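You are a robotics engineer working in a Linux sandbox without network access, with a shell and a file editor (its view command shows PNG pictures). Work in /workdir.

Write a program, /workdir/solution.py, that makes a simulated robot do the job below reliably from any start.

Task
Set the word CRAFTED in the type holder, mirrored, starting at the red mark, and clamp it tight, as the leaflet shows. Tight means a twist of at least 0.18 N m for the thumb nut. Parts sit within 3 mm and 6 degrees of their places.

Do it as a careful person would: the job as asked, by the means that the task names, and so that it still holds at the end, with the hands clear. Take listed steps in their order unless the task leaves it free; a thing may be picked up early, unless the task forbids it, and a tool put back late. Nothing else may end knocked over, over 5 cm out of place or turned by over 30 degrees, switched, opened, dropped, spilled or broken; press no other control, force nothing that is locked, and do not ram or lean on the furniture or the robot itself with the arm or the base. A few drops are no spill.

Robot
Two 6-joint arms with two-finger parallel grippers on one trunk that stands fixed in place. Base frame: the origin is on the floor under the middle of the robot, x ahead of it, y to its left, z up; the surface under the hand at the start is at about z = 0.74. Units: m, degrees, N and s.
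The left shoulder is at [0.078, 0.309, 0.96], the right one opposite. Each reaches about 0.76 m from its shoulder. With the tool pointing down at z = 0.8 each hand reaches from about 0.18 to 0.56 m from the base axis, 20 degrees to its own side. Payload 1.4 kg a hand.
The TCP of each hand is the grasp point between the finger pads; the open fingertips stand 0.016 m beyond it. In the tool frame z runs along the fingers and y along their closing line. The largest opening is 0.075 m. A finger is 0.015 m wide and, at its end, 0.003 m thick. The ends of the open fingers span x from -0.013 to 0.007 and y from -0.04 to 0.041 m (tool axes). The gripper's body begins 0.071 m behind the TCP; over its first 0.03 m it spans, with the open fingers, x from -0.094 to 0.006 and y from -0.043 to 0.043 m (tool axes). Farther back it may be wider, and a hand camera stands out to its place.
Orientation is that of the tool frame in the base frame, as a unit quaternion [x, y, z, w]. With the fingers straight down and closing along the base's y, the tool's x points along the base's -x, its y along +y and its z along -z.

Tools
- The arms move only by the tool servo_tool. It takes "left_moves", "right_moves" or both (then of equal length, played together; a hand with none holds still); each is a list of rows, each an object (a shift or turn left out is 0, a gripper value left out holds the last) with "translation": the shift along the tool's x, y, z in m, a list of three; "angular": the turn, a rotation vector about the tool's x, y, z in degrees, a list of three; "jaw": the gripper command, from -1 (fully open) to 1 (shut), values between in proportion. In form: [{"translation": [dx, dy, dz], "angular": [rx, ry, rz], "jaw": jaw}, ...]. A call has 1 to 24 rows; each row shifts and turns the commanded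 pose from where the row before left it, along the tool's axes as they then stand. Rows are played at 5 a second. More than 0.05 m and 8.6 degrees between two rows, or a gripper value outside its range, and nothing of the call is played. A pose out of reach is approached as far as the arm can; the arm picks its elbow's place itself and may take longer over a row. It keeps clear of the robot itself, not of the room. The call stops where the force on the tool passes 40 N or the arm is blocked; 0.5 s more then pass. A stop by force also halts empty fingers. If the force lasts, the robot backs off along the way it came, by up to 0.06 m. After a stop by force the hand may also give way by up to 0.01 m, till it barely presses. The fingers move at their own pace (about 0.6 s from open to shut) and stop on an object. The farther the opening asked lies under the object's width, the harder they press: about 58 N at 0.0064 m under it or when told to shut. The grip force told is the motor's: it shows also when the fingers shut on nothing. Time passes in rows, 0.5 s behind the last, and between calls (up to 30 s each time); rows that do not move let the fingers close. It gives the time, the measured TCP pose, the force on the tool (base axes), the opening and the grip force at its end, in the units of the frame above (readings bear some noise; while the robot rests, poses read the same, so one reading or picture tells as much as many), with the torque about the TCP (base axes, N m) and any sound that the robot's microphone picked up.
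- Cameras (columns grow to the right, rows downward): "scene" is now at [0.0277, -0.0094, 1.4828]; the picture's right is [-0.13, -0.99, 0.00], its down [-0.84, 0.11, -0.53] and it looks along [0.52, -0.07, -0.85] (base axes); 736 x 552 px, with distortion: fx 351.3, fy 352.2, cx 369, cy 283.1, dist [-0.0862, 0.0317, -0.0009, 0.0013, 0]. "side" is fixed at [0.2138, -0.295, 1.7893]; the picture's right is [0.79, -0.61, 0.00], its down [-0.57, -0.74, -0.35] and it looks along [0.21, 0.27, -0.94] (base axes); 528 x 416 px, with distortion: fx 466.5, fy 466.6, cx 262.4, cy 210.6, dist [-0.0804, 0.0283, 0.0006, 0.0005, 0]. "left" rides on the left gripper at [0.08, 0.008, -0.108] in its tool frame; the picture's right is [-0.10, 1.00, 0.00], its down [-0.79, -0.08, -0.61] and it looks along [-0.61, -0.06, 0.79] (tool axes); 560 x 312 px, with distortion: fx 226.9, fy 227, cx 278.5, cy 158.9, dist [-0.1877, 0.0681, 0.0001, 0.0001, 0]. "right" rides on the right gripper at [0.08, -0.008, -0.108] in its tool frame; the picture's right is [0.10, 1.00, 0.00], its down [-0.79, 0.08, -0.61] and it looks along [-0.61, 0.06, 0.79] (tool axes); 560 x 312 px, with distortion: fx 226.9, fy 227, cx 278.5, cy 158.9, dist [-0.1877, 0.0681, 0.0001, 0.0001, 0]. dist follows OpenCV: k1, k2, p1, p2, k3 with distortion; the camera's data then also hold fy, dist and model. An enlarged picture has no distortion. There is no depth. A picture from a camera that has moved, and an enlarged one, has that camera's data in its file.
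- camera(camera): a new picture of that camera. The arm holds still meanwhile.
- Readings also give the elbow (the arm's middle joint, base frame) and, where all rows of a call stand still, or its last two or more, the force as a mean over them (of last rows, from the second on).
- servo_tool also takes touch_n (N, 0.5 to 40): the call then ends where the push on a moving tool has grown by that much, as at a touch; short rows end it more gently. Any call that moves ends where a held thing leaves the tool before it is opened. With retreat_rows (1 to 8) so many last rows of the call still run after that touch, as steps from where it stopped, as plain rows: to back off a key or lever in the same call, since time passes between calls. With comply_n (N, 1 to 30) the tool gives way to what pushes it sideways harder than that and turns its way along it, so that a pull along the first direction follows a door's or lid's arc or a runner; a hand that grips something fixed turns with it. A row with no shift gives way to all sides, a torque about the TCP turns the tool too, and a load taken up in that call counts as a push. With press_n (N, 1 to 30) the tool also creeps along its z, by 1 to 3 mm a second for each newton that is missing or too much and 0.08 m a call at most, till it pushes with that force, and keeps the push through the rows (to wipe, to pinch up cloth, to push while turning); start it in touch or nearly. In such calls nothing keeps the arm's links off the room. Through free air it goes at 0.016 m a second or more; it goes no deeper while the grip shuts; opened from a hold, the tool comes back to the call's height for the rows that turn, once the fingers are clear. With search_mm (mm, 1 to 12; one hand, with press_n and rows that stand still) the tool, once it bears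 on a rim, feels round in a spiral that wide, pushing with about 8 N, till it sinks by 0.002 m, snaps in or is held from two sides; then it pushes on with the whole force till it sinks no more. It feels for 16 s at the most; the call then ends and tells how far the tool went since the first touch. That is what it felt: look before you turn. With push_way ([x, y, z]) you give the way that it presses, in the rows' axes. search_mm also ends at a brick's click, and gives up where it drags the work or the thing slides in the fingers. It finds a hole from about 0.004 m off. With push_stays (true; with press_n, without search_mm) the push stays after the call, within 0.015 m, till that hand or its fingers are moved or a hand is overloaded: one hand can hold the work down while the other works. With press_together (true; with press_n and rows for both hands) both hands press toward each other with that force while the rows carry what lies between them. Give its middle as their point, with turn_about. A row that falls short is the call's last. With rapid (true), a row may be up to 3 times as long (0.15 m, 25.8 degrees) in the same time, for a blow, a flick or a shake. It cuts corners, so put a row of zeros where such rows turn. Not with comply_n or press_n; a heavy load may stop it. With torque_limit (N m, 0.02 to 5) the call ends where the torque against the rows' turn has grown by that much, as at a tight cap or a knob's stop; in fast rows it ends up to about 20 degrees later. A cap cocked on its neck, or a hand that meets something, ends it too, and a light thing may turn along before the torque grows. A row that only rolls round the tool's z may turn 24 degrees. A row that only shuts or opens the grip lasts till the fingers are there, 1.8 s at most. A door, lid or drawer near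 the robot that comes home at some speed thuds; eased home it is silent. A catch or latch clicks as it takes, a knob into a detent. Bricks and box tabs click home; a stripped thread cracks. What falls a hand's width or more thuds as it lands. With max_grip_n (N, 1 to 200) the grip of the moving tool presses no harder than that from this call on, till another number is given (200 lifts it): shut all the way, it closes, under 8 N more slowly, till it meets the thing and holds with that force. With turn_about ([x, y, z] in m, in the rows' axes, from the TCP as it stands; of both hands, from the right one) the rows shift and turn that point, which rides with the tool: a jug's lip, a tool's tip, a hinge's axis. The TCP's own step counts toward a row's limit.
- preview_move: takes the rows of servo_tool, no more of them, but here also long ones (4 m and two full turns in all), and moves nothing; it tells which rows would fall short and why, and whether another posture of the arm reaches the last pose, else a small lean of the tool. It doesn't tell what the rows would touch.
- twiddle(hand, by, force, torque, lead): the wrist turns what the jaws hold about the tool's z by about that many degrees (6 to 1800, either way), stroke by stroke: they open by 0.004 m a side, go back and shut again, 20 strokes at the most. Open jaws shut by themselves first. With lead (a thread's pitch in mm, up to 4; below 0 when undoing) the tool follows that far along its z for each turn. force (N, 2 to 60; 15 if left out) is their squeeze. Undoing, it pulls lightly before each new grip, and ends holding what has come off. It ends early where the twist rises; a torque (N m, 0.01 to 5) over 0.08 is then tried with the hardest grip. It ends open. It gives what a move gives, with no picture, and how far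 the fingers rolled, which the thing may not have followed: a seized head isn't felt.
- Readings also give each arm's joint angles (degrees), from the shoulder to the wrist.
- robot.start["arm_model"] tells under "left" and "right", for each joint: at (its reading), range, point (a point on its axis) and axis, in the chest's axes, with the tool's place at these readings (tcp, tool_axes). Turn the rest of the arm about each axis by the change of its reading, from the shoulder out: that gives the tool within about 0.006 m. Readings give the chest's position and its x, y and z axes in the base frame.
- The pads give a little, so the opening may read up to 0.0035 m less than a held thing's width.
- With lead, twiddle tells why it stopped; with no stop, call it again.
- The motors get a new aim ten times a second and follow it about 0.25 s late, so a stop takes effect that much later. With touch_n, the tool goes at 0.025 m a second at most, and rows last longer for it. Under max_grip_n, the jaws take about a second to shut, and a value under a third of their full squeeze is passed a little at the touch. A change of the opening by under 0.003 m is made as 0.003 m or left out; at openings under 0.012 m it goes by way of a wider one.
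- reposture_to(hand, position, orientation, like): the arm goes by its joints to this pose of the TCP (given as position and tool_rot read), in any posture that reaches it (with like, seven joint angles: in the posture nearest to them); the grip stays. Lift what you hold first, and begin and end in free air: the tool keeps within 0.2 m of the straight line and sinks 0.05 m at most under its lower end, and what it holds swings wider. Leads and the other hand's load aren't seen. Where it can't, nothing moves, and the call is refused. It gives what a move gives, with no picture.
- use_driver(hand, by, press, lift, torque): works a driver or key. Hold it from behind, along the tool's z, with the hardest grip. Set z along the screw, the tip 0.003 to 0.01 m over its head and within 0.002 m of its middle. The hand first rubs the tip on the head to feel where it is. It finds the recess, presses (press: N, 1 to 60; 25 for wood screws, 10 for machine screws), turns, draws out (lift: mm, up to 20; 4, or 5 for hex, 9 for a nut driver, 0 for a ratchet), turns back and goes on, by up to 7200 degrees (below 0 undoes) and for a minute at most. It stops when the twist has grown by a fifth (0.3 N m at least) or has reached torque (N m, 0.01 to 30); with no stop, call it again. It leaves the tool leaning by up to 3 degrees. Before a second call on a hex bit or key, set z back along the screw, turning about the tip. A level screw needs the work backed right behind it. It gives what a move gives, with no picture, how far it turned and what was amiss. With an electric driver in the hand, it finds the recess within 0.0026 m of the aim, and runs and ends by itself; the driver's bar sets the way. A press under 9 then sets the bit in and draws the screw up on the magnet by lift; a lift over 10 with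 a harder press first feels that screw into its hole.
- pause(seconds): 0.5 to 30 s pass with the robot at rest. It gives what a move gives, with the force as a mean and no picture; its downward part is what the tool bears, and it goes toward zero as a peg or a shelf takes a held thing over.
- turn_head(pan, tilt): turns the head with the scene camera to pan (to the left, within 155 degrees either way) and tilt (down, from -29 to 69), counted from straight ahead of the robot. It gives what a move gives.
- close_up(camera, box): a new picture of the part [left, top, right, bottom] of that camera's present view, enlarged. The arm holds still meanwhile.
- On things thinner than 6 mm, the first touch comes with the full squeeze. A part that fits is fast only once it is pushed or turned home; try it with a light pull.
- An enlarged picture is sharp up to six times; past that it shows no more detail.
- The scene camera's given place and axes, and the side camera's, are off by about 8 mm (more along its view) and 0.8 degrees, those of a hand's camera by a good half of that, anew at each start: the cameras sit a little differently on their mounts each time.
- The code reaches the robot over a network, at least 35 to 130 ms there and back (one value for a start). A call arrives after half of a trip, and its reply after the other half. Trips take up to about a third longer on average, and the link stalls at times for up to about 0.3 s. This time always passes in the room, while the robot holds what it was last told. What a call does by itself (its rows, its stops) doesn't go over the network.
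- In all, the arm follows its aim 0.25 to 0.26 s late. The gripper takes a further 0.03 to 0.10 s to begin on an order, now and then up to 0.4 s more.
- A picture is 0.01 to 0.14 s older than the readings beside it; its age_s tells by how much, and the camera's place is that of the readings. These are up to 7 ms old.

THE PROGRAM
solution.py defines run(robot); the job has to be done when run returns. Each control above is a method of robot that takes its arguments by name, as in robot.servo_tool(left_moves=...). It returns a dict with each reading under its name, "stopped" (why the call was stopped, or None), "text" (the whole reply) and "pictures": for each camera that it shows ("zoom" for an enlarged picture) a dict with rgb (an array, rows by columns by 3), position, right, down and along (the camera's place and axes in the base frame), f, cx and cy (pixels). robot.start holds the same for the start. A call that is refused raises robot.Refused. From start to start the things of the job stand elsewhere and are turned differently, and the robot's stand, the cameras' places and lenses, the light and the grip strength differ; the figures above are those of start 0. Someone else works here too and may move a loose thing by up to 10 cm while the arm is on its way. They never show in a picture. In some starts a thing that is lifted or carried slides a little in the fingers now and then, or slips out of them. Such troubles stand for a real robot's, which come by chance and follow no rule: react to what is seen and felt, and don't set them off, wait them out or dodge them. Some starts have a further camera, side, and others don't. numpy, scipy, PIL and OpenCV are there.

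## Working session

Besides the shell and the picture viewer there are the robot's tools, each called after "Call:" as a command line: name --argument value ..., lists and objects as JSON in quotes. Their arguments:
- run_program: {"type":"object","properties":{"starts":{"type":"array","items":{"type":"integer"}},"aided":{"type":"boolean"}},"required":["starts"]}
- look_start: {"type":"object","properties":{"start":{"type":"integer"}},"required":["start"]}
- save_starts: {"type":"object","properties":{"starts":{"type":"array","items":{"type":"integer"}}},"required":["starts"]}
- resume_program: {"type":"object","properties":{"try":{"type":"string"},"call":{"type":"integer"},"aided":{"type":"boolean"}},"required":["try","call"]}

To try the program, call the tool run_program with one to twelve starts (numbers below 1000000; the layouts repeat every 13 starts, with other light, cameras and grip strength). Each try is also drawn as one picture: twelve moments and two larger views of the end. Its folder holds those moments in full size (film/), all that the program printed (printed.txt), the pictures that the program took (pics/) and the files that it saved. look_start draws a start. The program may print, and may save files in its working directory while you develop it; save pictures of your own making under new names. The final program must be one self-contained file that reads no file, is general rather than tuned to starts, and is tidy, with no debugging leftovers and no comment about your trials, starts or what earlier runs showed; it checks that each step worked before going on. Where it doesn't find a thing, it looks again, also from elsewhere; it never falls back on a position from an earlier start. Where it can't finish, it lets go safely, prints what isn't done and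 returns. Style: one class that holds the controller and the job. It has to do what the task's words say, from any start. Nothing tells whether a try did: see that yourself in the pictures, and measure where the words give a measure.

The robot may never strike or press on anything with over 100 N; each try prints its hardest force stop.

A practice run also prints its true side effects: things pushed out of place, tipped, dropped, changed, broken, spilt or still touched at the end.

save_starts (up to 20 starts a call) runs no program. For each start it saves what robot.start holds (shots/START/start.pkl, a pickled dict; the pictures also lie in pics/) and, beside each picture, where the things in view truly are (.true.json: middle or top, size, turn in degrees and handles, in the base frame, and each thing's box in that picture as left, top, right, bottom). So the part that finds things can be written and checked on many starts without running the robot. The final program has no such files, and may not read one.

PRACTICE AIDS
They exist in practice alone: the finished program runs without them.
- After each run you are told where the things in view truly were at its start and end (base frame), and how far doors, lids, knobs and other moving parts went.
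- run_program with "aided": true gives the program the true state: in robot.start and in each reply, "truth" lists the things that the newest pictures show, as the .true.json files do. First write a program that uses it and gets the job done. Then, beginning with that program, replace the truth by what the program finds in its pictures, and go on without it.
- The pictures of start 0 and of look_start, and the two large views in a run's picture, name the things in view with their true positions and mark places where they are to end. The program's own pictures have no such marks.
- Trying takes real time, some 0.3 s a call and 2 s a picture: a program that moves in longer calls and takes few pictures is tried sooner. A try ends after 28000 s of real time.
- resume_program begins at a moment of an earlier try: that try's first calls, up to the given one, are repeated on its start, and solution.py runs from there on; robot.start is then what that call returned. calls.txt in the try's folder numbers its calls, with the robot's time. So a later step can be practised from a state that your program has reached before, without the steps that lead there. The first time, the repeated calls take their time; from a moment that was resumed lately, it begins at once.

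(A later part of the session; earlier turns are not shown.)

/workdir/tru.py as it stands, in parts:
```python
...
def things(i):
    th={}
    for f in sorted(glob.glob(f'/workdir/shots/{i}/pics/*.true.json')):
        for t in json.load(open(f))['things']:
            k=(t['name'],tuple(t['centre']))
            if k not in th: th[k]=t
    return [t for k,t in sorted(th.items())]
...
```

```bash
cd /workdir && cat src/d_arm.py src/e_job.py
```

```text
# ---------------------------------------------------------------- the arms
# Joints, in degrees: swing, shoulder, elbow, wrist pitch, wrist side, roll.

ARM_BASES = {"left": (0.06, 0.3, 0), "right": (0.06, -0.3, 0)}
SHOULDER_OUT, UPPER_ARM, FOREARM, WRIST, HAND, HAND_OFFSET = 0.02, 0.264, 0.2523, 0.074, 0.1663, 0.044
ELBOW_CROOK = np.radians(13.76)
DOWN = np.diag([-1.0, 1.0, -1.0])

# Friction and play make a joint's end place depend on the way it came, so exact moves always end in these directions.
APPROACH = np.array([-1, 1, 1, -1, 1, 1])
BACK_OFF = np.array([1.3, 0, 1.5, 0, 1.8, 1.6])
LAG_ON, LAG_BACK = np.array([0.42, 1.5, 0.65, 1.25, 1.2, 0.82]), np.array([0.43, 1.9, 1.25, 1.35, 1.2, 0.9])
PLAY = np.array([0.185, 0, 0, 0, 0.175, 0.12])

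# An arm's error: six joint offsets, a shift of its base, and a twist of the tool that holds only near the present posture.
LOCAL_DOUBT = spread_of(0.0025, 0.7)
ARM_DOUBT = block_diag(np.diag([2.0, 2, 2, 2.5, 2.5, 2]) ** 2, np.eye(3) * 0.01 ** 2, LOCAL_DOUBT)


def fk(base, q):
    swing, shoulder, elbow, wrist, side, roll = np.radians(q)
    out, left = np.array([np.cos(swing), np.sin(swing), 0]), np.array([-np.sin(swing), np.cos(swing), 0])
    fore, pitch = shoulder + elbow - ELBOW_CROOK, shoulder + elbow + wrist - np.pi / 2
    ahead, under = np.cos(pitch) * out - np.sin(pitch) * UP, -np.sin(pitch) * out - np.cos(pitch) * UP
    centre = (base + (SHOULDER_OUT + UPPER_ARM * np.sin(shoulder) + FOREARM * np.sin(fore)) * out
              + (UPPER_ARM * np.cos(shoulder) + FOREARM * np.cos(fore)) * UP + WRIST * ahead)
    z, y0 = np.cos(side) * ahead + np.sin(side) * left, np.cos(side) * left - np.sin(side) * ahead
    x, y = np.cos(roll) * under + np.sin(roll) * y0, np.cos(roll) * y0 - np.sin(roll) * under
    return pose(centre + HAND * z + HAND_OFFSET * x, np.column_stack([x, y, z]))


def ik(base, T):
    """Joints for a pose or an array of poses; out of reach, the elbow comes out straight."""
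    x, z = T[..., :3, 0], T[..., :3, 2]
    centre = T[..., :3, 3] - HAND * z - HAND_OFFSET * x - base
    swing = np.arctan2(centre[..., 1], centre[..., 0])
    out = np.stack([np.cos(swing), np.sin(swing), 0 * swing], -1)
    side = np.arcsin(np.clip((z * np.cross(UP, out)).sum(-1), -1, 1))
    pitch = np.arctan2(-z[..., 2], (z * out).sum(-1))
    r = np.hypot(centre[..., 0], centre[..., 1]) - SHOULDER_OUT - WRIST * np.cos(pitch)
    h = centre[..., 2] + WRIST * np.sin(pitch)
    fold = np.arccos(np.clip((r * r + h * h - UPPER_ARM ** 2 - FOREARM ** 2) / (2 * UPPER_ARM * FOREARM), -1, 1))
    shoulder = np.arctan2(r, h) - np.arctan2(FOREARM * np.sin(fold), UPPER_ARM + FOREARM * np.cos(fold))
    elbow = fold + ELBOW_CROOK
    under = -np.sin(pitch)[..., None] * out - np.cos(pitch)[..., None] * UP
    roll = np.arctan2((np.cross(under, x) * z).sum(-1), (under * x).sum(-1))
    return np.degrees(np.stack([swing, shoulder, elbow, pitch - shoulder - elbow + np.pi / 2, side, roll], -1))


def jacobian(base, q):
    """The tool's twist for a degree of each joint."""
    T = fk(base, q)
    return np.column_stack([gap(T, fk(base, q + 0.01 * joint)) / 0.01 for joint in np.eye(6)])


def lifted(base, q, rise):
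    """Joints that put the TCP straight above where q has it, by the shoulder and the wrist alone."""
    q = np.array(q, float)
    goal = fk(base, q)[:3, 3] + rise * UP
    for _ in range(3):
        at = fk(base, q)[:3, 3]
        moves = np.column_stack([fk(base, q + np.eye(6)[k])[:3, 3] - at for k in (1, 3)])
        q[[1, 3]] += np.linalg.lstsq(moves, goal - at, rcond=None)[0]
    q[3] = np.clip(q[3], -84, 84)
    return q


def strain(q):
    """A cost that grows as joints near their limits, and is infinite where they leave no room to work."""
    q = np.asarray(q)
    room = np.stack([q[..., 2] - 31, 150 - q[..., 2], 79 - np.abs(q[..., 3]), 78 - np.abs(q[..., 4]),
                     112 - np.abs(q[..., 5]), q[..., 1] + 25, 75 - np.abs(q[..., 0])], -1)
    cost = np.maximum(1 - room / [20, 10, 10, 15, 15, 10, 10], 0) ** 2 @ [2, 1, 1, 1, 1, 1, 1]
    return np.where(room.min(-1) < 0, np.inf, cost)


def between(a, b, count):
    return [a + (b - a) * (i + 1) / count for i in range(count)]


def rows_between(A, B, extra):
    """Rows of servo_tool that lead from pose A to pose B."""
    spin, shift = rotvec(A[:3, :3].T @ B[:3, :3]), B[:3, 3] - A[:3, 3]
    n = int(max(np.linalg.norm(shift) / 0.048, np.degrees(np.linalg.norm(spin)) / 8.4)) + 1
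    frames = [A[:3, :3] @ Rotation.from_rotvec(spin * i / n).as_matrix() for i in range(n)]
    return [{"translation": (R.T @ shift / n).tolist(), "angular": np.degrees(spin / n).tolist(), **extra} for R in frames]


def jaw_for(opening):
    return float(np.clip(1 - opening / 0.038, -1, 1))


def hand_turn(yaw, tilt):
    """The tool's axes with its closing line level: pointing down, tipped by tilt towards the heading yaw."""
    return turn("z", yaw) @ turn("y", -tilt) @ DOWN


def finger_face(step):
    """Points (x, z in mm) that fill the side view of a finger up to the gripper's body."""
    outline = np.array([(6.5, -71), (6.5, 8), (4.8, 15), (0, 16.5), (-9.8, 11.65), (-28.6, -13.7), (-94, -71)], np.float32)
    rim = [p + (q - p) * k for p, q in loop(outline) for k in np.arange(0, 1, step / np.linalg.norm(q - p))]
    grid = [(x, z) for x in np.arange(-30, 7, step) for z in np.arange(-14, 16, step)]
    return np.array(rim + [p for p in grid if cv2.pointPolygonTest(outline, p, False) > 0], float)


PAD = finger_face(1.0) * MM


@lru_cache(64)
def hand_points(opening_mm):
    """Points on the fingers, and on the gripper's body and the camera, in the tool frame."""
    face = finger_face(5.0)
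    thickness = np.interp(face[:, 1], [-54, -30, -13.7, 16.5], [24.5, 14.5, 7.5, 3.1])
    fingers = [np.column_stack([face[:, 0], s * (opening_mm / 2 + k * thickness), face[:, 1]]) for s in (-1, 1) for k in (0, 1)]
    body = [(x, y, z) for x, z in ((-94, -71), (-94, -101), (6, -71)) for y in range(-44, 45, 11)]
    camera = [(x, y, z) for x, z in ((69, -116), (80, -108), (91, -99), (100, -110), (108, -122)) for y in range(-24, 25, 12)]
    return np.concatenate(fingers) * MM, np.array(body + camera) * MM


def clearance(points, obstacles):
    """The least distance from each set of points (last axis but one) to the obstacles, up to 0.03 m."""
    low, high = points.min(-2), points.max(-2)
    least = np.full(points.shape[:-2], 0.03)
    for item in obstacles:
        corners = apply(item.T, item.form.corners)
        near = np.all((low < corners.max(0) + 0.03) & (high > corners.min(0) - 0.03), -1)
        local = apply(inv(item.T), points[near])
        close = np.all((local > item.form.corners.min(0) - 0.03) & (local < item.form.corners.max(0) + 0.03), -1)
        distance = np.full(close.shape, 0.03)
        distance[close] = np.min([(local[close] @ planes[:, :3].T + planes[:, 3]).max(-1) for planes in item.form.hulls], 0)
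        least[near] = np.minimum(least[near], distance.min(-1))
    return least


def grip_pose(place, yaw, tilt, low, high, front=None, back=None):
    """The tool's pose with the fingertips down to height low on a thing that reaches up to high.

    What the pads cover is centred over place; or, along the heading, it ends at front or begins at back from there.
    """
    R = hand_turn(0, tilt)
    ahead, up = PAD @ R[0, [0, 2]], PAD @ R[2, [0, 2]]
    covered = ahead[up - up.min() < high - low]
    shift = front - covered.max() if front is not None else back - covered.min() if back is not None else -covered.mean()
    return flat([place[0], place[1], low - up.min()], yaw) @ pose([shift, 0, 0], R)


# ---------------------------------------------------------------- the job

TRAVEL_HEIGHT = TABLE + 0.052
OVERVIEW = (0.5, 0.0, TABLE)
STAND = block("robot's stand", np.array([(-0.2, -0.42), (-0.2, 0.42), (0.2, 0.42), (0.2, -0.42)]), 0.135)
YAWS, TILTS = np.arange(0, 360, 15), np.arange(-40, 56, 5)


def setback(reason):
    """A step went wrong in a way that a new look at the table may mend."""
    raise InterruptedError(reason)


class Typesetter:
    """Sets the word in the holder and clamps it: look at the table, do the next thing that is missing, look again."""

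    def __init__(self, robot):
        self.robot = robot
        self.reply = robot.start
        self.lenses = robot.start["pictures"]
        self.arms = [self.new_arm(name) for name in ARM_BASES]
        self.head = None
        self.overview = None
        self.holder = self.plate = None
        self.holder_known = False
        self.fixtures, self.loose, self.row, self.nuts = [], [], [], {}

    # ------------------------------------------------------------ readings and motion

    def new_arm(self, name):
        base = np.add(ARM_BASES[name], [0, 0, self.reply["chest position"][2]])
        T = self.reading(name)
        q = ik(base, T)
        return Record(name=name, base=base, outward=np.sign(base[1]), read=q, link=q, goal=q, aim=T, way=np.zeros(6), lag=LAG_ON.copy(),
                      error=np.zeros(15), doubt=ARM_DOUBT.copy(), looked_from=q, eye=inv(T) @ camera_pose(self.lenses[name]),
                      opening=0.075, held=None, hold=None, parked=False)

    def reading(self, name):
        return pose(self.reply[name + "_position"], Rotation.from_quat(self.reply[name + "_tool_rot"]).as_matrix())

    def call(self, control, **arguments):
        reply = getattr(self.robot, control)(**arguments)
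        if "left_position" in reply:
            self.reply = reply
            for arm in self.arms:
                arm.read = ik(arm.base, self.reading(arm.name))
                arm.link = np.clip(arm.link, arm.read - PLAY, arm.read + PLAY)
                arm.opening = reply[arm.name + "_gripper_width"]
        return reply

    def true_pose(self, arm, q):
        """Where the fingers are when the links stand at q, by what the hand's camera has shown so far."""
        return nudged(shifted(fk(arm.base, q + arm.error[:6]), arm.error[6:9]), arm.error[9:])

    def tool(self, arm):
        return self.true_pose(arm, arm.link)

    def joints_for(self, arm, T):
        """The joint readings at which the fingers come to T, at the end of an exact move."""
        return ik(arm.base, shifted(nudged(T, -arm.error[9:]), -arm.error[6:9])) - arm.error[:6] + APPROACH * PLAY

    def follow(self, arm, path, jaw=None, **options):
        """Lead the joints along a path, each aimed ahead by its lag. Gives the reason if the arm stopped early."""
        rows, arm.parked = [], False
        for q in path:
            arm.way = np.where(np.abs(q - arm.goal) > 0.03, np.sign(q - arm.goal), arm.way)
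            target = fk(arm.base, q + arm.way * np.where(arm.way == APPROACH, arm.lag, LAG_BACK))
            rows += rows_between(arm.aim, target, {} if jaw is None else {"jaw": jaw})
            arm.goal, arm.aim = q, target
        for first in range(-(-len(rows) % 24), len(rows), 24):
            stopped = self.call("servo_tool", **{arm.name + "_moves": rows[max(first, 0):first + 24]}, **options)["stopped"]
            if stopped:
                self.rest_here(arm)
                return stopped
        return None

    def rest_here(self, arm):
        """After a stop, the robot's command is the measured pose."""
        arm.goal, arm.aim, arm.way = arm.read, self.reading(arm.name), np.zeros(6)

    def move(self, arm, path, **options):
        stopped = self.follow(arm, path, **options)
        if stopped:
            setback(f"the {arm.name} arm {stopped}")

    def set_jaw(self, arm, opening, **options):
        self.call("servo_tool", **{arm.name + "_moves": [{"jaw": jaw_for(opening)}] * 3}, **options)

    def upwards(self, arm, rise, step=0.012):
        count = int(abs(rise) / step) + 1
        return [lifted(arm.base, arm.goal, rise * (i + 1) / count) for i in range(count)]

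    def hand_cloud(self, arm):
        """Points of the hand and of what it holds, in the tool frame."""
        points = list(hand_points(round(arm.opening / MM)))
        if arm.held:
            points.append(apply(arm.hold, arm.held.form.corners))
        return np.concatenate(points)

    def travel(self, arm, q, jaw=None):
        """Go to joints q, or to straight above them, just high enough to pass over everything."""
        cloud = self.hand_cloud(arm)

        def lowest(joints):
            return apply(self.true_pose(arm, joints), cloud)[:, 2].min()

        def route(corners):
            line = [p for a, b in zip(corners, corners[1:]) for p in between(a, b, int(np.max(np.abs(b - a) / [4, 5, 6, 7, 7, 7.5])) + 1)]
            heights = np.linspace(*np.maximum([lowest(arm.goal), lowest(q)], TRAVEL_HEIGHT), len(line) + 1)[1:]
            return [lifted(arm.base, p, height - lowest(p)) for p, height in zip(line, heights)]

        def room(path):
            return clearance(np.array([apply(self.true_pose(arm, p), cloud) for p in path]), self.fixtures + [STAND]).min()

        def drawn_in(joints):
            return joints + 0.5 * (np.r_[joints[0], 15, 95, 55, joints[4:]] - joints)

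        path = route([arm.goal, q])
        if room(path) < 0.015:
            path = max(path, route([arm.goal, drawn_in(arm.goal), drawn_in(q), q]), key=room)
        rise = TRAVEL_HEIGHT - lowest(arm.goal)
        self.move(arm, (self.upwards(arm, rise) if rise > 0.002 else []) + path, jaw=jaw)

    def settle(self, arm, q, tolerance=None, tries=4):
        """Come down on joints q from just above; with a tolerance (m), again and again until the readings agree."""
        for _ in range(tries):
            height = fk(arm.base, arm.goal)[2, 3] - fk(arm.base, q)[2, 3]
            path = self.upwards(arm, 0.036 - height) if height < 0.03 else []
            top, middle = lifted(arm.base, q, max(height, 0.036)) - APPROACH * BACK_OFF, lifted(arm.base, q, 0.021)
            self.move(arm, path + [top - APPROACH * 0.2, top] + between(top, middle, 5) + between(middle, q, 5))
            arm.lag = np.clip(arm.lag + 0.6 * APPROACH * (q - arm.read), LAG_ON - 1.2, LAG_ON + 1.2)
            miss = gap(fk(arm.base, q), fk(arm.base, arm.read))
            if tolerance is None or np.linalg.norm(miss[:3] * [1, 1, 0.5]) < tolerance:
                return

    def park(self, arm):
        if not arm.parked:
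            self.travel(arm, np.array([40 * arm.outward, -5, 105, 73, 0, 0]))
            arm.parked = True

    # ------------------------------------------------------------ pictures

    def zoom(self, camera, eye, point, times):
        """A view of a camera at pose eye, enlarged around a point."""
        lens = self.lenses[camera]
        local = apply(inv(eye), point)
        xy = local[:2] / max(local[2], 0.02)
        xy /= max(1.0, np.linalg.norm(xy) / 1.3)
        r2 = xy @ xy
        pixel = np.array([lens["cx"], lens["cy"]]) + lens["f"] * xy * (1 + lens["dist"][0] * r2 + lens["dist"][1] * r2 * r2)
        size = np.array(lens["rgb"].shape[1::-1])
        half = size / times / 2
        pixel = np.clip(pixel, half, size - half)
        return view_of(self.call("close_up", camera=camera, box=np.r_[pixel - half, pixel + half].tolist())["pictures"]["zoom"], eye)

    def hand_view(self, arm, point, times):
        view = self.zoom(arm.name, self.tool(arm) @ arm.eye, point, times)
        view.T = self.tool(arm) @ arm.eye
        return view

    def obstacles(self, without=None):
        items = [self.holder, self.plate, *self.row, *self.nuts.values(), *self.loose, *self.fixtures]
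        return [item for item in items if item and item is not without and all(item is not arm.held for arm in self.arms)]

    def covers(self, arm, item):
        """What may hide parts of a thing from the hand's camera."""
        tool = self.tool(arm)
        parts = [(other.form, other.T) for other in self.obstacles(item) if other not in self.fixtures and apart(other.T, item.T) < 0.2]
        if arm.held and arm.held is not item:
            parts.append((arm.held.form, tool @ arm.hold))
        return parts + [(finger_shape(round(arm.opening / MM, 1)), tool)]

    def calibrate_eye(self, arm):
        """Find where the hand's camera really sits, from its view of the fingertips."""
        self.travel(arm, ik(arm.base, pose([0.36, 0.2 * arm.outward, TABLE + 0.13], hand_turn(0, -5))))
        sights = []
        for opening in (0.016, 0.04, 0.075):
            self.set_jaw(arm, opening + 0.001)
            view = self.zoom(arm.name, arm.eye, [0, 0, 0.003], 3.2)
            sights.append((view, [(finger_shape(round(arm.opening / MM, 1)), pose())]))
        view, ((form, _),) = sights[-1]
        starts = [best_shift(view, form, pose(arm.eye[:3, 2] * depth * MM), (), 0.014)[1] for depth in range(-15, 16, 5)]
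        fits = [refine(sights, T, pose(), spread_of(0.01, 0.2), reaches=(10, 8, 6, 6, 4, 4, 3, 2, 2)) for T in starts]
        best = max(fits, key=lambda result: result.support)
        if best.support < 0.4:
            setback(f"the {arm.name} camera doesn't show the fingertips clearly")
        arm.eye = inv(best.T) @ arm.eye

    def error_map(self, arm, item):
        """How a thing's seen pose shifts with each part of the arm's error."""
        lever = np.eye(6)
        lever[:3, 3:] = np.cross(item.T[:3, 3] - self.tool(arm)[:3, 3], np.eye(3))
        return lever @ np.hstack([jacobian(arm.base, arm.link + arm.error[:6]), np.eye(6)[:, :3], np.eye(6)])

    def look(self, arm, item, reach, times, point=None, view=None):
        """Find a thing with the hand's camera, and share what differs between the thing's pose and the arm's error."""
        keep = np.exp(-np.linalg.norm(arm.read - arm.looked_from) / 40)
        fade = np.diag([1] * 9 + [keep] * 6)
        arm.error, arm.looked_from = fade @ arm.error, arm.read
        fresh = block_diag(np.eye(6) * 0.1 ** 2, np.eye(3) * 1e-7, (1 - keep ** 2) * LOCAL_DOUBT + spread_of(0.0008, 0.15))
        arm.doubt = fade @ arm.doubt @ fade + fresh
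        view = view or self.hand_view(arm, middle_of(item) if point is None else point, times)
        view.T = self.tool(arm) @ arm.eye
        H = self.error_map(arm, item)
        spread = item.doubt + H @ arm.doubt @ H.T
        found = locate(view, item.form, item.T, 4 * spread, self.covers(arm, item), reach)
        if found.support < 0.42 or found.count < 40:
            return None
        seen = inv(view.T) @ found.T
        along = np.r_[unit(item.T[:3, 3] - view.T[:3, 3]), 0, 0, 0]
        noise = found.spread + spread_of(0.0001, 0.1) + np.outer(along, along) * 0.0005 ** 2
        miss = gap(item.T, found.T)
        own = item.doubt
        if miss @ np.linalg.solve(spread + noise, miss) > 40:
            own = own + spread_of([0.02, 0.02, 0.004], [3, 3, 20])
        weight = np.linalg.inv(own + H @ arm.doubt @ H.T + noise)
        for _ in range(3):
            miss = gap(item.T, self.tool(arm) @ arm.eye @ seen)
            arm.error = arm.error - arm.doubt @ H.T @ weight @ miss
            item.T = nudged(item.T, own @ weight @ miss)
        arm.doubt = arm.doubt - arm.doubt @ H.T @ weight @ H @ arm.doubt
        return view

    def look_at_held(self, arm, times=4.0, view=None):
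        """Measure how the held thing sits in the fingers."""
        tool, item = self.tool(arm), arm.held
        view = view or self.hand_view(arm, apply(tool @ arm.hold, item.form.corners.mean(0)), times)
        view.T = tool @ arm.eye
        axes = block_diag(tool[:3, :3], tool[:3, :3])
        spread = axes @ spread_of([0.003, 0.0007, 0.003], [1.5, 6, 1.5]) @ axes.T
        fingers = [(finger_shape(round(arm.opening / MM, 1)), tool)]
        found = locate(view, item.form, tool @ arm.hold, spread, fingers, 0.006, axis=tool[:3, 1])
        if found.support < 0.35:
            return None
        arm.hold = inv(tool) @ found.T
        return view

    def calibrate_arm(self, arm):
        """Learn the arm's joint offsets from the holder, seen from two postures."""
        towards = self.holder.T[:3, 3] - arm.base
        distance = min(np.linalg.norm(towards[:2]) - 0.06, 0.47)
        place = arm.base * [1, 1, 0] + turn("z", heading(towards)) @ [distance, 0, TABLE + 0.13]
        seen = 0
        for swivel, tilt in ((0, 18), (-35, 25), (30, 12), (0, 30)):
            self.travel(arm, self.joints_for(arm, pose(place, hand_turn(heading(towards) + swivel * arm.outward, tilt))))
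            seen += bool(self.look(arm, self.holder, 0.02 if seen else 0.05, 1.4))
            if seen == 2:
                return
        if not seen:
            setback(f"the {arm.name} camera doesn't find the holder")
```

```bash
cd /workdir && cat src/f_survey.py dev.py t_survey.py
```

```text
    # ------------------------------------------------------------ the survey of the table

    def head_view(self, point, times):
        return self.zoom("scene", self.head, point, times)

    def aim_head(self):
        self.call("turn_head", pan=0, tilt=56)
        self.head = camera_pose(self.call("camera", camera="scene")["pictures"]["scene"])

    def survey(self):
        """Park the arms and bring the list of things up to date; what looks unchanged is not examined again."""
        for arm in self.arms:
            self.park(arm)
        view = self.head_view(OVERVIEW, 1.3)
        sight = sight_of(view, lambda point: self.head_view(point, 6))
        changed = differences(self.overview, view)
        self.overview = view
        self.find_holder(sight, changed)
        self.find_fixtures(sight)
        self.loose = [item for item in self.loose if item.spot is not None and not (changed & item.spot).any()]
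        self.find_plate(sight, changed)
        self.find_loose(sight)

    def find_fixtures(self, sight):
        """The leaflet, the duster and the boards."""
        view, seen = sight.view, sight.materials
        self.fixtures, self.boards = [], []
        solid = morph(morph((seen.grey | seen.red) & sight.table & (seen.light > -0.15), cv2.MORPH_CLOSE, 15), cv2.MORPH_OPEN, 17)
        for pixels in blobs(solid, 3000):
            points = on_plane(view, pixels, TABLE)[:, :2]
            right, left = (points[np.argmin(points @ [1, s])] for s in (1, -1))
            along = unit(left - right)
            back = np.array([along[1], -along[0]])
            right, left = (right + along * extreme + back * ((points - right) @ back).min()
                           for extreme in (-0.008, (left - right) @ along + 0.008))
            self.fixtures.append(block("leaflet", [right, left, left + 0.2 * back, right + 0.2 * back], 0.25, 0.1 * back))
            sight.free &= ~filled(view, project(view, self.fixtures[-1].form.corners[:4]), 1)
        for pixels in blobs(morph(morph(seen.brass & sight.free, cv2.MORPH_CLOSE, 3), cv2.MORPH_OPEN, 9), 1500):
            cloth = filled(view, pixels, 4) & ~seen.green
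            outline = cv2.convexHull(on_plane(view, np.argwhere(cloth)[:, ::-1], TABLE)[:, :2].astype(np.float32))[:, 0]
            self.fixtures.append(block("duster", outline.astype(float), 0.034))
            sight.free &= ~morph(cloth, cv2.MORPH_DILATE, 5)
        for pixels in blobs(morph(morph(seen.wood & sight.free, cv2.MORPH_OPEN, 3), cv2.MORPH_CLOSE, 5), 2000):
            self.boards.append(block("board", oblong(view, pixels, TABLE + BOARD / 2).corners, BOARD))
        self.fixtures += self.boards

    def ground(self, place):
        """The height of the table or the board at a place."""
        return TABLE + BOARD * bool(clearance(np.array([[[place[0], place[1], TABLE + 0.003]]]), self.boards)[0] < 0)

    def dark_bars(self, sight):
        """Rectangles around the long dark things."""
        seen = sight.materials
        dark = morph((seen.red | ~seen.green & ~seen.wood & ~seen.brass & (seen.light < -0.12)) & sight.table, cv2.MORPH_OPEN, 3)
        bars = [oblong(sight.view, pixels, TABLE + 0.016) for pixels in blobs(dark, 500)]
        return [bar for bar in bars if 0.19 < bar.length < 0.3]

    def find_holder(self, sight, changed):
        form = holder_shape()
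        if self.holder is None or (changed & silhouette(sight.view, self.holder, 8)).any():
            marks = [on_plane(sight.view, pixels.mean(0), TABLE + 0.015)[:2] for pixels in blobs(sight.materials.red & sight.table, 30)]
            guesses = [flat([*bar.middle, TABLE], bar.yaw + half) for bar in self.dark_bars(sight) for half in (0, 180)]
            guesses = [T for T in guesses if any(apart(apply(T, [0.053, -0.028, 0]), mark) < 0.025 for mark in marks)]
            if self.holder and any(apart(apply(self.holder.T, [0.053, -0.028, 0]), mark) < 0.012 for mark in marks):
                guesses.insert(0, self.holder.T)
            for T in guesses:
                view = self.head_view(apply(T, [0, 0, 0.015]), 5.5)
                height = 0.0003 if self.holder else 0.015
                found = locate(view, form, T, spread_of([0.015, 0.015, height], [0.3, 0.3, 3]), (), 0.02)
                if found.support > 0.35:
                    break
            else:
                self.overview = None
                setback("the holder is not to be seen")
            level = flat([*found.T[:2, 3], TABLE], yaw_of(found.T))
            if self.holder is None:
                self.head = sight.view.T = view.T = level @ inv(found.T) @ view.T
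            self.holder = thing("holder", form, level, doubt=spread_of([0.0015, 0.0015, 0.0005], [0.15, 0.15, 0.8]))
            sight.close_views.append(view)
            self.read_holder(view, found.T if self.holder_known else level)
            self.holder_known = True
        for item in (self.holder, *self.row, *self.nuts.values()):
            sight.free &= ~silhouette(sight.view, item, 2) | (item is self.holder) & sight.materials.brass

    def read_holder(self, view, holder):
        """What already sits in and on the holder."""
        self.row, self.nuts = [], {}
        plate = holder @ pose([0, 0, HOLDER_TOP * MM])
        edge = SLOT_END
        for name in ROW:
            form, width = piece_shape(name), WIDTHS[name]
            T = holder @ pose(np.array([edge - width / 2, 0, SLOT_FLOOR]) * MM)
            if name in GLYPHS:
                matches = read_faces(view, apply(T, [-0.005, 0, 0]), T[2, 3] + 0.03, 0.007)
                match = max(matches.values(), key=lambda m: m.score + 0.05 * (m.name == name))
                if match.name != name or match.score < 0.55 or abs(wrap(match.yaw - yaw_of(holder))) > 15:
                    break
                T = flat([*match.place, T[2, 3]], yaw_of(holder))
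            covers = [(self.holder.form, holder), (plate_shape(), plate)] + [(item.form, item.T) for item in self.row[-1:]]
            found = fit(view, form, T, spread_of([0.003, 0.003, 0.0001], [0.3, 0.3, 3]), covers, 0.004 * (name == SPACER))
            x, y, _ = apply(inv(holder), found.T[:3, 3]) / MM
            if found.support < 0.35 or abs(y) > 1.3:
                break
            self.row.append(thing(name, form, self.holder.T @ pose(np.array([x, 0, SLOT_FLOOR]) * MM)))
            edge = x - width / 2

    def find_plate(self, sight, changed):
        if self.plate is None or (changed & silhouette(sight.view, self.plate, 4)).any():
            self.plate = None
            for bar in self.dark_bars(sight):
                if apart(bar.middle, self.holder.T) > 0.04 and not self.plate:
                    T = flat([*bar.middle, self.ground(bar.middle) + 0.008], wrap(bar.yaw + 90, 180) - 90)
                    view = self.head_view(T[:3, 3], 5.5)
                    sight.close_views.append(view)
                    found = locate(view, plate_shape(), T, spread_of([0.01, 0.01, 0.002], [0.5, 0.5, 3]), (), 0.015)
                    if found.support > 0.45:
                        self.plate = thing("plate", plate_shape(), found.T, doubt=spread_of(0.002, [0.7, 0.7, 1]))
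        if self.plate:
            sight.free &= ~silhouette(sight.view, self.plate, 2)

    def find_loose(self, sight):
        """Name the small brass and grey things that aren't known yet."""
        view, seen = sight.view, sight.materials
        for item in self.loose:
            sight.free &= ~item.spot
        for mask, least, examine in ((seen.brass, 1.1e-4, self.examine_brass), (seen.grey, 0.5e-4, self.examine_grey)):
            for _ in range(25):
                left = blobs(morph(mask & sight.free, cv2.MORPH_OPEN, 2))
                if not left:
                    break
                centre = on_plane(view, left[0].mean(0), TABLE + 0.018)
                if len(left[0]) * (np.linalg.norm(centre - view.T[:3, 3]) / view.f) ** 2 < least:
                    break
                item = examine(close_view(sight, centre), centre, on_plane(view, left[0], TABLE + 0.018))
                spot = silhouette(view, item, 2) if item else None
                if not item or spot[tuple(left[0].astype(int).T[::-1])].mean() < 0.15:
                    outline = oblong(view, left[0], TABLE + 0.015).corners
                    item, spot = block("unknown", outline + 0.002 * unit(outline - outline.mean(0) + 1e-4), 0.03), filled(view, left[0], 1)
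                item.spot = spot
                self.loose.append(item)
                sight.free &= ~spot

    def examine_brass(self, view, centre, points):
        """The letter that stands near centre, or else how a brass piece lies there."""
        reach = min(np.abs(points - centre).max(), 0.03)
        matches = read_faces(view, centre, TABLE + 0.033, reach)
        match = max(matches.values(), key=lambda m: m.score)
        if match.score > 0.52:
            form, ground = piece_shape(match.name), self.ground(match.place)
            top = on_plane(view, project(view, [*match.place, TABLE + 0.033]), ground + 0.03)
            found = fit(view, form, flat([*top[:2], ground], match.yaw), spread_of([0.002, 0.002, 0.0002], [0.3, 0.3, 5]))
            if match.score + found.support > 1.22:
                return thing(match.name, form, found.T)
        return self.best_guess(view, centre, [("brass", piece_shape("brass"), stance, 360) for stance in ("side", "front", "head")], 0.4)

    def examine_grey(self, view, centre, points):
        nut = self.best_guess(view, centre, [("nut", nut_shape(), "upright", 1)], 0.55)
        spacer = piece_shape(SPACER)
        return nut or self.best_guess(view, centre, [(SPACER, spacer, "upright", 180), (SPACER, spacer, "side", 360), (SPACER, spacer, "front", 360)], 0.35)

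    def best_guess(self, view, centre, kinds, least):
        """Try each kind (name, shape, stance, period of its yaw) at all yaws; the best fit, if its support is enough."""
        ground, guesses = self.ground(centre), []
        for name, form, stance, period in kinds:
            height = np.ptp(form.corners @ STANCES[stance][2])
            place = on_plane(view, project(view, centre), ground + 0.7 * height)
            for yaw in range(0, period, 15):
                score, T = best_shift(view, form, resting(form, STANCES[stance], place, yaw, ground), (), 0.008)
                middle = middle_of(thing(name, form, T))
                place_now = on_plane(view, project(view, middle), ground + height / 2)
                guesses.append((score, thing(name, form, resting(form, STANCES[stance], place_now, yaw, ground), stance)))
        best, support = None, least
        for _, item in sorted(guesses, key=lambda guess: -guess[0])[:8]:
            found = fit(view, item.form, item.T, spread_of([0.003, 0.003, 0.0002], [0.5, 0.5, 8]))
            if found.support > support:
                best, support, item.T = item, found.support, found.T
                item.support = support
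        return best
import sys,pickle,glob,json,time
exec(compile(''.join(open(f).read() for f in sorted(glob.glob('/workdir/src/[a-y]_*.py'))),'/workdir/all.py','exec'))
open('/workdir/all.py','w').write(''.join(open(f).read() for f in sorted(glob.glob('/workdir/src/[a-y]_*.py'))))
from plot import grid,plot
np.set_printoptions(precision=4,suppress=True,linewidth=170)
def draw(view,parts,T,covers=(),im=None,col=(255,0,255),z=1):
    if im is None: im=cv2.resize(view.rgb[:,:,::-1].astype(np.uint8),None,fx=z,fy=z,interpolation=cv2.INTER_CUBIC).copy()
    for form,place in parts:
        idx=visible_edges(view,form,T@place,covers)
        for p in project(view,apply(T@place,form.points[idx])):
            cv2.circle(im,(int(((p[0]+.5)*z-.5)*16),int(((p[1]+.5)*z-.5)*16)),10,col,-1,cv2.LINE_AA,4)
    return im
def shapefit(make,par,groups,iters=4,reach=3):
    """groups: list of dict(views,T,covers,prior,spread,kw)"""
    from scipy.spatial import cKDTree
    keys=list(par)
    for it in range(iters):
        A=np.eye(len(keys))*0.5;bb=np.zeros(len(keys))
        for g in groups:
            kw=g.get('kw',{})
            form=make(**par,**kw)
            kws=g.get('kws',[kw]*len(g['views']))
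            r=refine([(v,[(make(**par,**k),np.eye(4))]) for v,k in zip(g['views'],kws)],g['T'],g['T'],g['spread'],g.get('covers',()),reaches=(4,3,2,2)); g['T']=T=r.T; g['support']=r.support
            Js=[];o=[];w=[]
            for view,kw in zip(g['views'],kws):
                form=make(**par,**kw)
                D=[]
                for k in keys:
                    f2=make(**{**par,k:par[k]+0.01},**kw)
                    d,i=cKDTree(np.c_[f2.points,np.abs(f2.tangents)*1e-4]).query(np.c_[form.points,np.abs(form.tangents)*1e-4])
                    dd=(f2.points[i]-form.points)/0.01; dd[d>5e-5]=0; D.append(dd)
                D=np.array(D)
                idx=visible_edges(view,form,T,g.get('covers',()))
                if not len(idx): continue
                world,pix,nor=edge_pixels(view,T,form.points[idx],form.tangents[idx])
                off,cl=edge_offsets(view,pix,nor,reach)
                depth=apply(inv(view.T),world)[:,2:]
                pull=np.c_[nor*view.f,-((pix-view.centre)*nor).sum(1)]/depth@view.T[:3,:3].T
                Js.append(np.c_[pull,np.cross(world-T[:3,3],pull),np.einsum('kni,ni->nk',D[:,idx]@T[:3,:3].T,pull)]);o.append(off);w.append(cl/(1+(off/(0.4*reach))**2))
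            J=np.concatenate(Js);o=np.concatenate(o);w=np.concatenate(w)
            H=J.T@(J*w[:,None]);gv=J.T@(w*o); Hp=np.linalg.inv(H[:6,:6]+np.linalg.inv(g['spread']))
            A+=H[6:,6:]-H[6:,:6]@Hp@H[:6,6:]; bb+=gv[6:]-H[6:,:6]@Hp@gv[:6]
        d=np.linalg.solve(A,bb)
        par={k:par[k]+d[i] for i,k in enumerate(keys)}
    print({k:(round(float(par[k]),2),round(float(np.sqrt(np.linalg.inv(A)[i,i])),2)) for i,k in enumerate(keys)},[round(g['support'],2) for g in groups])
    return par

def tool(l,h): return pose(l['read'][h+'_position'],Rotation.from_quat(l['read'][h+'_tool_rot']).as_matrix())
from dev import *
class Fake:
    def __init__(s,st):
        s.start=pickle.load(open(f'shots/{st}/start.pkl','rb')); s.log=pickle.load(open(f'runs/007_start{st}/log.pkl','rb')); s.n=0
        s.start['pictures']['scene']=s.log[0]['pic']
    def turn_head(s,**k): return {}
    def camera(s,camera): return {'pictures':{'scene':s.log[0]['pic']}}
    def close_up(s,camera,box):
        s.n+=1
        if box[2]-box[0]>300: return {'pictures':{'zoom':s.log[1]['pic']}}
        p=s.log[0]['pic'];K=np.array([[p['f'],0,p['cx']],[0,p['fy'],p['cy']],[0,0,1]])
        c=cv2.undistortPoints(np.array([[[(box[0]+box[2])/2,(box[1]+box[3])/2]]]),K,p['dist'])[0,0]; f=p['f']*736/(box[2]-box[0])*0.97
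        cx,cy=368-f*c[0],276-f*c[1]; im=np.zeros((552,736,3),np.uint8)
        for l in s.log[1:]:
            q=l['pic'];k=f/q['f'];M=np.array([[k,0,cx-k*q['cx']],[0,k,cy-k*q['cy']]])
            w=cv2.warpAffine(q['rgb'],M,(736,552),flags=cv2.INTER_CUBIC);m=cv2.erode(cv2.warpAffine(np.ones((552,736),np.uint8),M,(736,552)),np.ones((7,7)))>0
            im[m]=w[m]
        return {'pictures':{'zoom':dict(rgb=im,f=f,cx=cx,cy=cy)}}
if __name__=='__main__':
  from tru import things
  ims=[]
  for st in map(int,sys.argv[1:]):
    r=Fake(st);J=Typesetter(r);J.park=lambda a:None;J.aim_head();t0=time.time();J.survey()
    tr=things(st)+[t for l in r.log for t in l['truth']]
    h=[t for t in tr if t['name']=='type holder'][0];off=np.array(h['centre'][:2])-J.holder.T[:2,3]
    out=[]
    for it in [J.holder,J.plate]+J.loose:
        m=middle_of(it);m[:2]+=off;t=min([t for t in tr if 'board' not in t['name']],key=lambda t:apart(m,t['centre']))
        d=(m-t['centre'])*1e3;nm=t['name'].split()[-1]
        ok=nm.lower()==it.name.lower()
        out.append(f"{it.name}{'' if ok else '!'+nm}({d[0]:.0f},{d[1]:.0f},{d[2]:.0f}"+(f",y{wrap(yaw_of(it.T)-t['yaw'],180 if it.name=='spacer' else 360):.0f}" if it.name not in('nut','brass','unknown') else '')+(f",{it.stance},t{t['tilt']},{heading(it.T[:3,2]):.0f}/{t['yaw']}" if it.stance!='upright' else '')+(f",s{it.support:.2f}" if hasattr(it,'support') else '')+")")
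    print(st,r.n,round(time.time()-t0,1),(off*1e3).round(),[f.name[0] for f in J.fixtures],' '.join(out))
    v=J.overview;im=v.rgb[:,:,::-1].astype(np.uint8).copy()
    for it in J.obstacles(): cv2.polylines(im,[cv2.convexHull(project(v,apply(it.T,it.form.corners)).astype(np.int32))],True,(255,0,255))
    ims.append(im[130:400])
  grid(ims[:8],2,'pics/m.png')
```

View /workdir/start0/pics/000_scene.png

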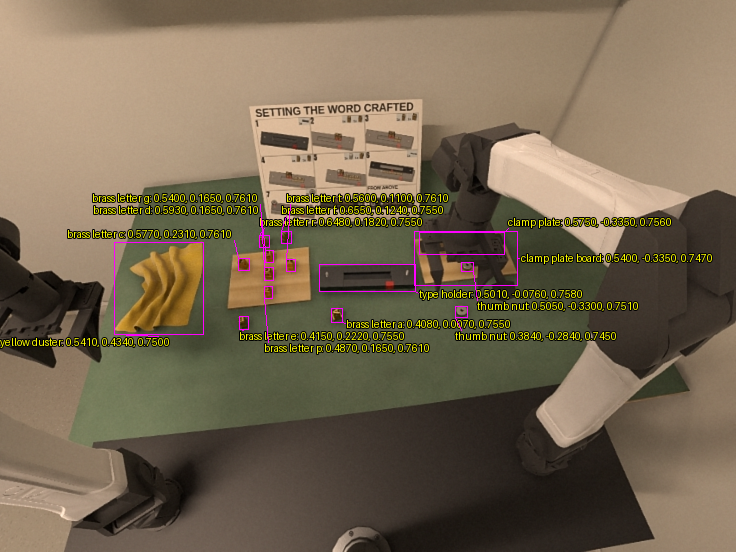

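```bash
cd /workdir && cat tru.py plot.py mont.py exp.py base0.py; python3 -c "
from tru import things
for t in things(3): print(t)
"
```

```text
import json,glob,pickle
def things(i):
    th={}
    for f in sorted(glob.glob(f'/workdir/shots/{i}/pics/*.true.json')):
        for t in json.load(open(f))['things']:
            k=(t['name'],tuple(t['centre']))
            if k not in th: th[k]=t
    return [t for k,t in sorted(th.items())]
if __name__=='__main__':
  for i in range(7,13):
    d=pickle.load(open(f'shots/{i}/start.pkl','rb'))
    print('---',i,list(d['pictures']))
    print('; '.join(f"{t['name'].replace('brass letter ','')} {t['centre']} y{t.get('yaw')} t{t.get('tilt')}" for t in things(i) if 'duster' not in t['name']))
import numpy as np, cv2
def plot(series,W=420,H=300,title='',dots=True):
    im=np.full((H,W,3),255,np.uint8)
    X=np.concatenate([np.asarray(s[0],float) for s in series]);Y=np.concatenate([np.asarray(s[1],float) for s in series])
    x0,x1,y0,y1=X.min(),X.max()+1e-9,Y.min(),Y.max()+1e-9
    cols=[(200,0,0),(0,0,220),(0,150,0),(0,150,200),(150,0,150),(0,0,0)]
    for k,(x,y) in enumerate(series):
        P=np.c_[45+(np.asarray(x)-x0)/(x1-x0)*(W-55),H-20-(np.asarray(y)-y0)/(y1-y0)*(H-40)].astype(np.int32)
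        cv2.polylines(im,[P],False,cols[k%6],1,cv2.LINE_AA)
        if dots:
            for p in P: cv2.circle(im,tuple(map(int,p)),2,cols[k%6],-1)
    for t,p in ((f'{y1:.2f}',(0,25)),(f'{y0:.2f}',(0,H-20)),(f'{x0:.2f}',(40,H-4)),(f'{x1:.2f}',(W-50,H-4)),(title,(80,14))):
        cv2.putText(im,t,p,0,0.4,(0,0,0),1,cv2.LINE_AA)
    return im
def grid(ims,cols,out=None):
    H=max(i.shape[0] for i in ims);W=max(i.shape[1] for i in ims)
    rows=(len(ims)+cols-1)//cols; m=np.zeros((rows*H,cols*W,3),np.uint8)
    for j,i in enumerate(ims):
        if i.ndim==2: i=np.dstack([i]*3)
        m[j//cols*H:j//cols*H+i.shape[0],j%cols*W:j%cols*W+i.shape[1]]=i
    if out: cv2.imwrite(out,m)
    return m
import sys
from PIL import Image, ImageDraw
def mont(files,out,cols=2,scale=1.0,label=True):
    ims=[Image.open(f).convert('RGB') for f in files]
    ims=[im.resize((int(im.width*scale),int(im.height*scale)),Image.LANCZOS) if scale!=1 else im for im in ims]
    W=max(i.width for i in ims);H=max(i.height for i in ims)
    rows=(len(ims)+cols-1)//cols
    m=Image.new('RGB',(W*cols,H*rows))
    for j,im in enumerate(ims):
        if label: ImageDraw.Draw(im).text((3,3),files[j].split('/')[-1],fill=(255,0,255))
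        m.paste(im,((j%cols)*W,(j//cols)*H))
    m.save(out)
if __name__=='__main__':
    mont(sys.argv[4:],sys.argv[1],int(sys.argv[2]),float(sys.argv[3]))
def run(robot):
    b=B(robot); b.ref={}; rec=[]
    for h,sg in(('right',-1),('left',1)):
        for q in([sg*30,10,115,50,0,0],[sg*10,28,80,45,20,-70],[sg*5,48,48,20,-10,20]):
            q=np.array(q,float)
            for s in(np.array([1,1,1,-1,1,1.]),-np.array([1,1,1,-1,1,1.])):
                D=s*[2.2,6,3.5,5,4,3.5]
                jgo(b,h,q-D); jrows(b,h,[q-D*(1-(i+1)/8) for i in range(8)])
                rec.append(np.r_[sg,0,s,q,qread(b,h)])
        for q3 in(36,30,26,22,18):
            q=np.array([sg*5,72-q3/2,q3,15,0,0.]); jgo(b,h,q)
            rec.append(np.r_[sg,1,np.zeros(6),q,qread(b,h)])
        if h=='left': print(b.last['text'][-300:])
        jgo(b,h,np.array([sg*5,20,90,60,0,0.]));jgo(b,h,np.array([sg*70,0,110,70,0,0.]))
    np.save('rec.npy',np.array(rec))
    b.call('turn_head',pan=0,tilt=56)
    b.ref['scene']=b.shot('scene',tag='full')
    b.shot('scene',[120,80,660,485],tag='over')
    for i in range(5):
        for j in range(3):
            u,v=150+i*102,190+j*72
            b.shot('scene',[u-10,v,u-10+736/6,v+92],tag='tile')
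    for n in('type holder','clamp plate'):
        zoom_at(b,'scene',[t for t in b.log[0]['truth'] if t['name']==n][0]['centre'],5.5,n)
    b.save()
import numpy as np, cv2, pickle
from scipy.spatial.transform import Rotation as Rot
np.set_printoptions(precision=4,suppress=True,linewidth=170)
def pose(p,R):
    T=np.eye(4);T[:3,:3]=R;T[:3,3]=p;return T
def rx(a): return Rot.from_euler('x',a,degrees=True).as_matrix()
def ry(a): return Rot.from_euler('y',a,degrees=True).as_matrix()
def rz(a): return Rot.from_euler('z',a,degrees=True).as_matrix()
DOWN=np.diag([-1.,1,-1])
def grip(p,yaw=0,tilt=0):
    return pose(p,rz(yaw)@ry(-tilt)@DOWN)
def ik(hand,T):
    b=np.array([0.06,0.3 if hand=='left' else -0.3,0.96])
    x,y,z=T[:3,:3].T
    W=T[:3,3]-0.1663*z-0.044*x-b
    az=np.arctan2(W[1],W[0]); e=np.array([np.cos(az),np.sin(az),0]); n=np.array([-np.sin(az),np.cos(az),0])
    side=np.arcsin(np.clip(z@n,-1,1)); pit=np.arctan2(-z[2],z@e)
    r=np.hypot(W[0],W[1])-0.02-0.074*np.cos(pit); h=W[2]+0.074*np.sin(pit)
    d=np.hypot(r,h); a,c=0.264,0.2523
    ext=d/(a+c)
    ce=np.clip((d*d-a*a-c*c)/(2*a*c),-1,1); el=np.arccos(ce)
    q2=np.arctan2(r,h)-np.arctan2(c*np.sin(el),a+c*np.cos(el))
    q3=el+np.radians(13.76)
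    q4=pit-(q2+q3-np.pi/2)
    x0=-np.sin(pit)*e-np.cos(pit)*np.array([0,0,1.])
    roll=np.arctan2(np.cross(x0,x)@z,x0@x)
    return np.degrees([az,q2,q3,q4,side,roll]),ext
class B:
    def __init__(s,robot):
        s.r=robot; s.last=robot.start; s.cmd={h:s.T(h) for h in ('left','right')}; s.log=[]
    def T(s,h): return pose(s.last[h+'_position'],Rot.from_quat(s.last[h+'_tool_rot']).as_matrix())
    def call(s,name,**k):
        r=getattr(s.r,name)(**k)
        if 'left_position' in r: s.last=r
        return r
    def rows(s,A,Bt,step=0.03,ang=8.0,jaw=None,nmin=1):
        rv=Rot.from_matrix(A[:3,:3].T@Bt[:3,:3]).as_rotvec(); d=Bt[:3,3]-A[:3,3]
        n=int(max(nmin,np.ceil(np.linalg.norm(d)/step),np.ceil(np.degrees(np.linalg.norm(rv))/ang)))
        out=[]
        for i in range(n):
            R=A[:3,:3]@Rot.from_rotvec(rv*i/n).as_matrix()
            row={'translation':(R.T@d/n).tolist(),'angular':np.degrees(rv/n).tolist()}
            if jaw is not None: row['jaw']=jaw
            out.append(row)
        return out
    def move(s,h,Tt,step=0.03,ang=8.0,jaw=None,frm=None,hold=0,**k):
        rows=s.rows(s.cmd[h] if frm is None else frm,Tt,step,ang,jaw)+[{} if jaw is None else {'jaw':jaw}]*hold
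        for i in range(0,len(rows),24):
            r=s.call('servo_tool',**{h+'_moves':rows[i:i+24]},**k)
            if r['stopped']: print('stopped',r['stopped']); break
        s.cmd[h]=Tt
        return r
    def err(s,h,Tt=None):
        Tt=s.cmd[h] if Tt is None else Tt
        T=s.T(h); return np.round(np.r_[(T[:3,3]-Tt[:3,3])*1e3,np.degrees(Rot.from_matrix(T[:3,:3]@Tt[:3,:3].T).as_rotvec())],2)
    def shot(s,cam,box=None,tag=''):
        r=s.r.camera(camera=cam) if box is None else s.r.close_up(camera=cam,box=[float(b) for b in box])
        p=r['pictures'][cam if box is None else 'zoom']
        s.log.append(dict(tag=tag,cam=cam,box=box,pic=p,read={k:v for k,v in s.last.items() if k not in('pictures','arm_model')},truth=r.get('truth')))
        return p
    def save(s): pickle.dump(s.log,open('log.pkl','wb'))
def fk(hand,q):
    az,q2,q3,q4,side,roll=np.radians(q)
    b=np.array([0.06,0.3 if hand=='left' else -0.3,0.96])
    e=np.array([np.cos(az),np.sin(az),0]); n=np.array([-np.sin(az),np.cos(az),0]); up=np.array([0,0,1.])
    a3=q2+q3-np.radians(13.76); pit=q2+q3-np.pi/2+q4
    d=np.cos(pit)*e-np.sin(pit)*up; x0=-np.sin(pit)*e-np.cos(pit)*up
    W=b+(0.02+0.264*np.sin(q2)+0.2523*np.sin(a3))*e+(0.264*np.cos(q2)+0.2523*np.cos(a3))*up+0.074*d
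    z=np.cos(side)*d+np.sin(side)*n; x=np.cos(roll)*x0+np.sin(roll)*np.cross(z,x0)
    return pose(W+0.1663*z+0.044*x,np.c_[x,np.cross(z,x),z])
def cam_of(h,T):
    s=1 if h=='left' else -1
    return T[:3,3]+T[:3,:3]@[0.08,0.008*s,-0.108]
def zoom_at(b,cam,P,z=6,tag=''):
    p=b.ref[cam]
    d=np.array(P)-p['position']; x=d@p['right']/(d@p['along']); y=d@p['down']/(d@p['along'])
    r2=x*x+y*y; k=1+p['dist'][0]*r2+p['dist'][1]*r2*r2
    u,v=p['cx']+p['f']*x*k,p['cy']+p['fy']*y*k
    H,W=p['rgb'].shape[:2]; w,hh=W/z/2,H/z/2
    u=np.clip(u,w,W-w);v=np.clip(v,hh,H-hh)
    return b.shot(cam,[u-w,v-hh,u+w,v+hh],tag)
def jrows(b,h,qs,jaw=None,**k):
    rows=[];A=b.cmd[h]
    for q in qs:
        T=fk(h,q); rows+=b.rows(A,T,0.045,8.5,jaw); A=T
    for i in range(0,len(rows),24):
        r=b.call('servo_tool',**{h+'_moves':rows[i:i+24]},**k)
        if r['stopped']: print('stopped',r['stopped'])
    b.cmd[h]=A
def jgo(b,h,q,jaw=None):
    q0=ik(h,b.cmd[h])[0]; n=int(np.abs(q-q0).max()/5)+1
    jrows(b,h,[q0+(q-q0)*(i+1)/n for i in range(n)],jaw)
def qread(b,h): return ik(h,b.T(h))[0]
{'name': 'blank spacer', 'centre': [0.399, -0.138, 0.752], 'size': [0.012, 0.02, 0.025], 'yaw': 95.0, 'tilt': 0, 'foot_top_z': [0.74, 0.765], 'box': [-19, 152, 14, 168]}
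{'name': 'brass letter a', 'centre': [0.413, -0.091, 0.755], 'size': [0.017, 0.02, 0.03], 'yaw': 79.0, 'tilt': 0, 'foot_top_z': [0.74, 0.77], 'box': [15, 156, 46, 173]}
{'name': 'brass letter c', 'centre': [0.523, 0.205, 0.749], 'size': [0.015, 0.02, 0.03], 'yaw': 2.0, 'tilt': 98, 'foot_top_z': [0.737, 0.761]}
{'name': 'brass letter d', 'centre': [0.587, 0.056, 0.761], 'size': [0.016, 0.02, 0.03], 'yaw': 4.0, 'tilt': 0, 'foot_top_z': [0.746, 0.776], 'box': [131, 216, 147, 232]}
{'name': 'brass letter e', 'centre': [0.485, 0.095, 0.761], 'size': [0.013, 0.02, 0.03], 'yaw': -120.0, 'tilt': 0, 'foot_top_z': [0.746, 0.776], 'box': [127, 181, 141, 199]}
{'name': 'brass letter f', 'centre': [0.562, 0.016, 0.761], 'size': [0.012, 0.02, 0.03], 'yaw': -119.0, 'tilt': 0, 'foot_top_z': [0.746, 0.776], 'box': [112, 209, 125, 225]}
{'name': 'brass letter p', 'centre': [0.487, 0.065, 0.761], 'size': [0.013, 0.02, 0.03], 'yaw': 89.0, 'tilt': 0, 'foot_top_z': [0.746, 0.776], 'box': [114, 183, 129, 199]}
{'name': 'brass letter r', 'centre': [0.738, 0.117, 0.755], 'size': [0.015, 0.02, 0.03], 'yaw': 106.0, 'tilt': 0, 'foot_top_z': [0.74, 0.77]}
{'name': 'brass letter t', 'centre': [0.534, -0.028, 0.761], 'size': [0.014, 0.02, 0.03], 'yaw': -14.0, 'tilt': 0, 'foot_top_z': [0.746, 0.776], 'box': [87, 201, 104, 216]}
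{'name': 'clamp plate', 'centre': [0.575, -0.436, 0.756], 'size': [0.224, 0.038, 0.004], 'yaw': -89.0, 'tilt': 0, 'foot_top_z': [0.754, 0.758]}
{'name': 'clamp plate board', 'centre': [0.54, -0.437, 0.747], 'size': [0.24, 0.14, 0.014], 'yaw': -89.0, 'tilt': 0, 'foot_top_z': [0.74, 0.754], 'box': [-24, 222, 5, 236]}
{'name': 'thumb nut', 'centre': [0.416, -0.527, 0.745], 'size': [0.026, 0.026, 0.011], 'yaw': 121.0, 'tilt': 0, 'foot_top_z': [0.74, 0.751]}
{'name': 'thumb nut', 'centre': [0.505, -0.432, 0.751], 'size': [0.026, 0.026, 0.011], 'yaw': 91.0, 'tilt': 0, 'foot_top_z': [0.746, 0.757]}
{'name': 'type holder', 'centre': [0.524, -0.179, 0.758], 'size': [0.23, 0.062, 0.036], 'yaw': -91.0, 'tilt': 0, 'foot_top_z': [0.74, 0.776], 'box': [-23, 192, 89, 224]}
{'name': 'yellow duster', 'centre': [0.541, 0.334, 0.75], 'corners': [[0.438, 0.436, 0.743], [0.431, 0.259, 0.741], [0.682, 0.257, 0.741], [0.617, 0.442, 0.741]], 'top_z': 0.77, 'own_corners': [[0.682, 0.257, 0.741], [0.617, 0.442, 0.741], [0.438, 0.436, 0.743], [0.431, 0.259, 0.741]], 'lies_open': 0.58, 'box': [208, 148, 310, 242]}
```

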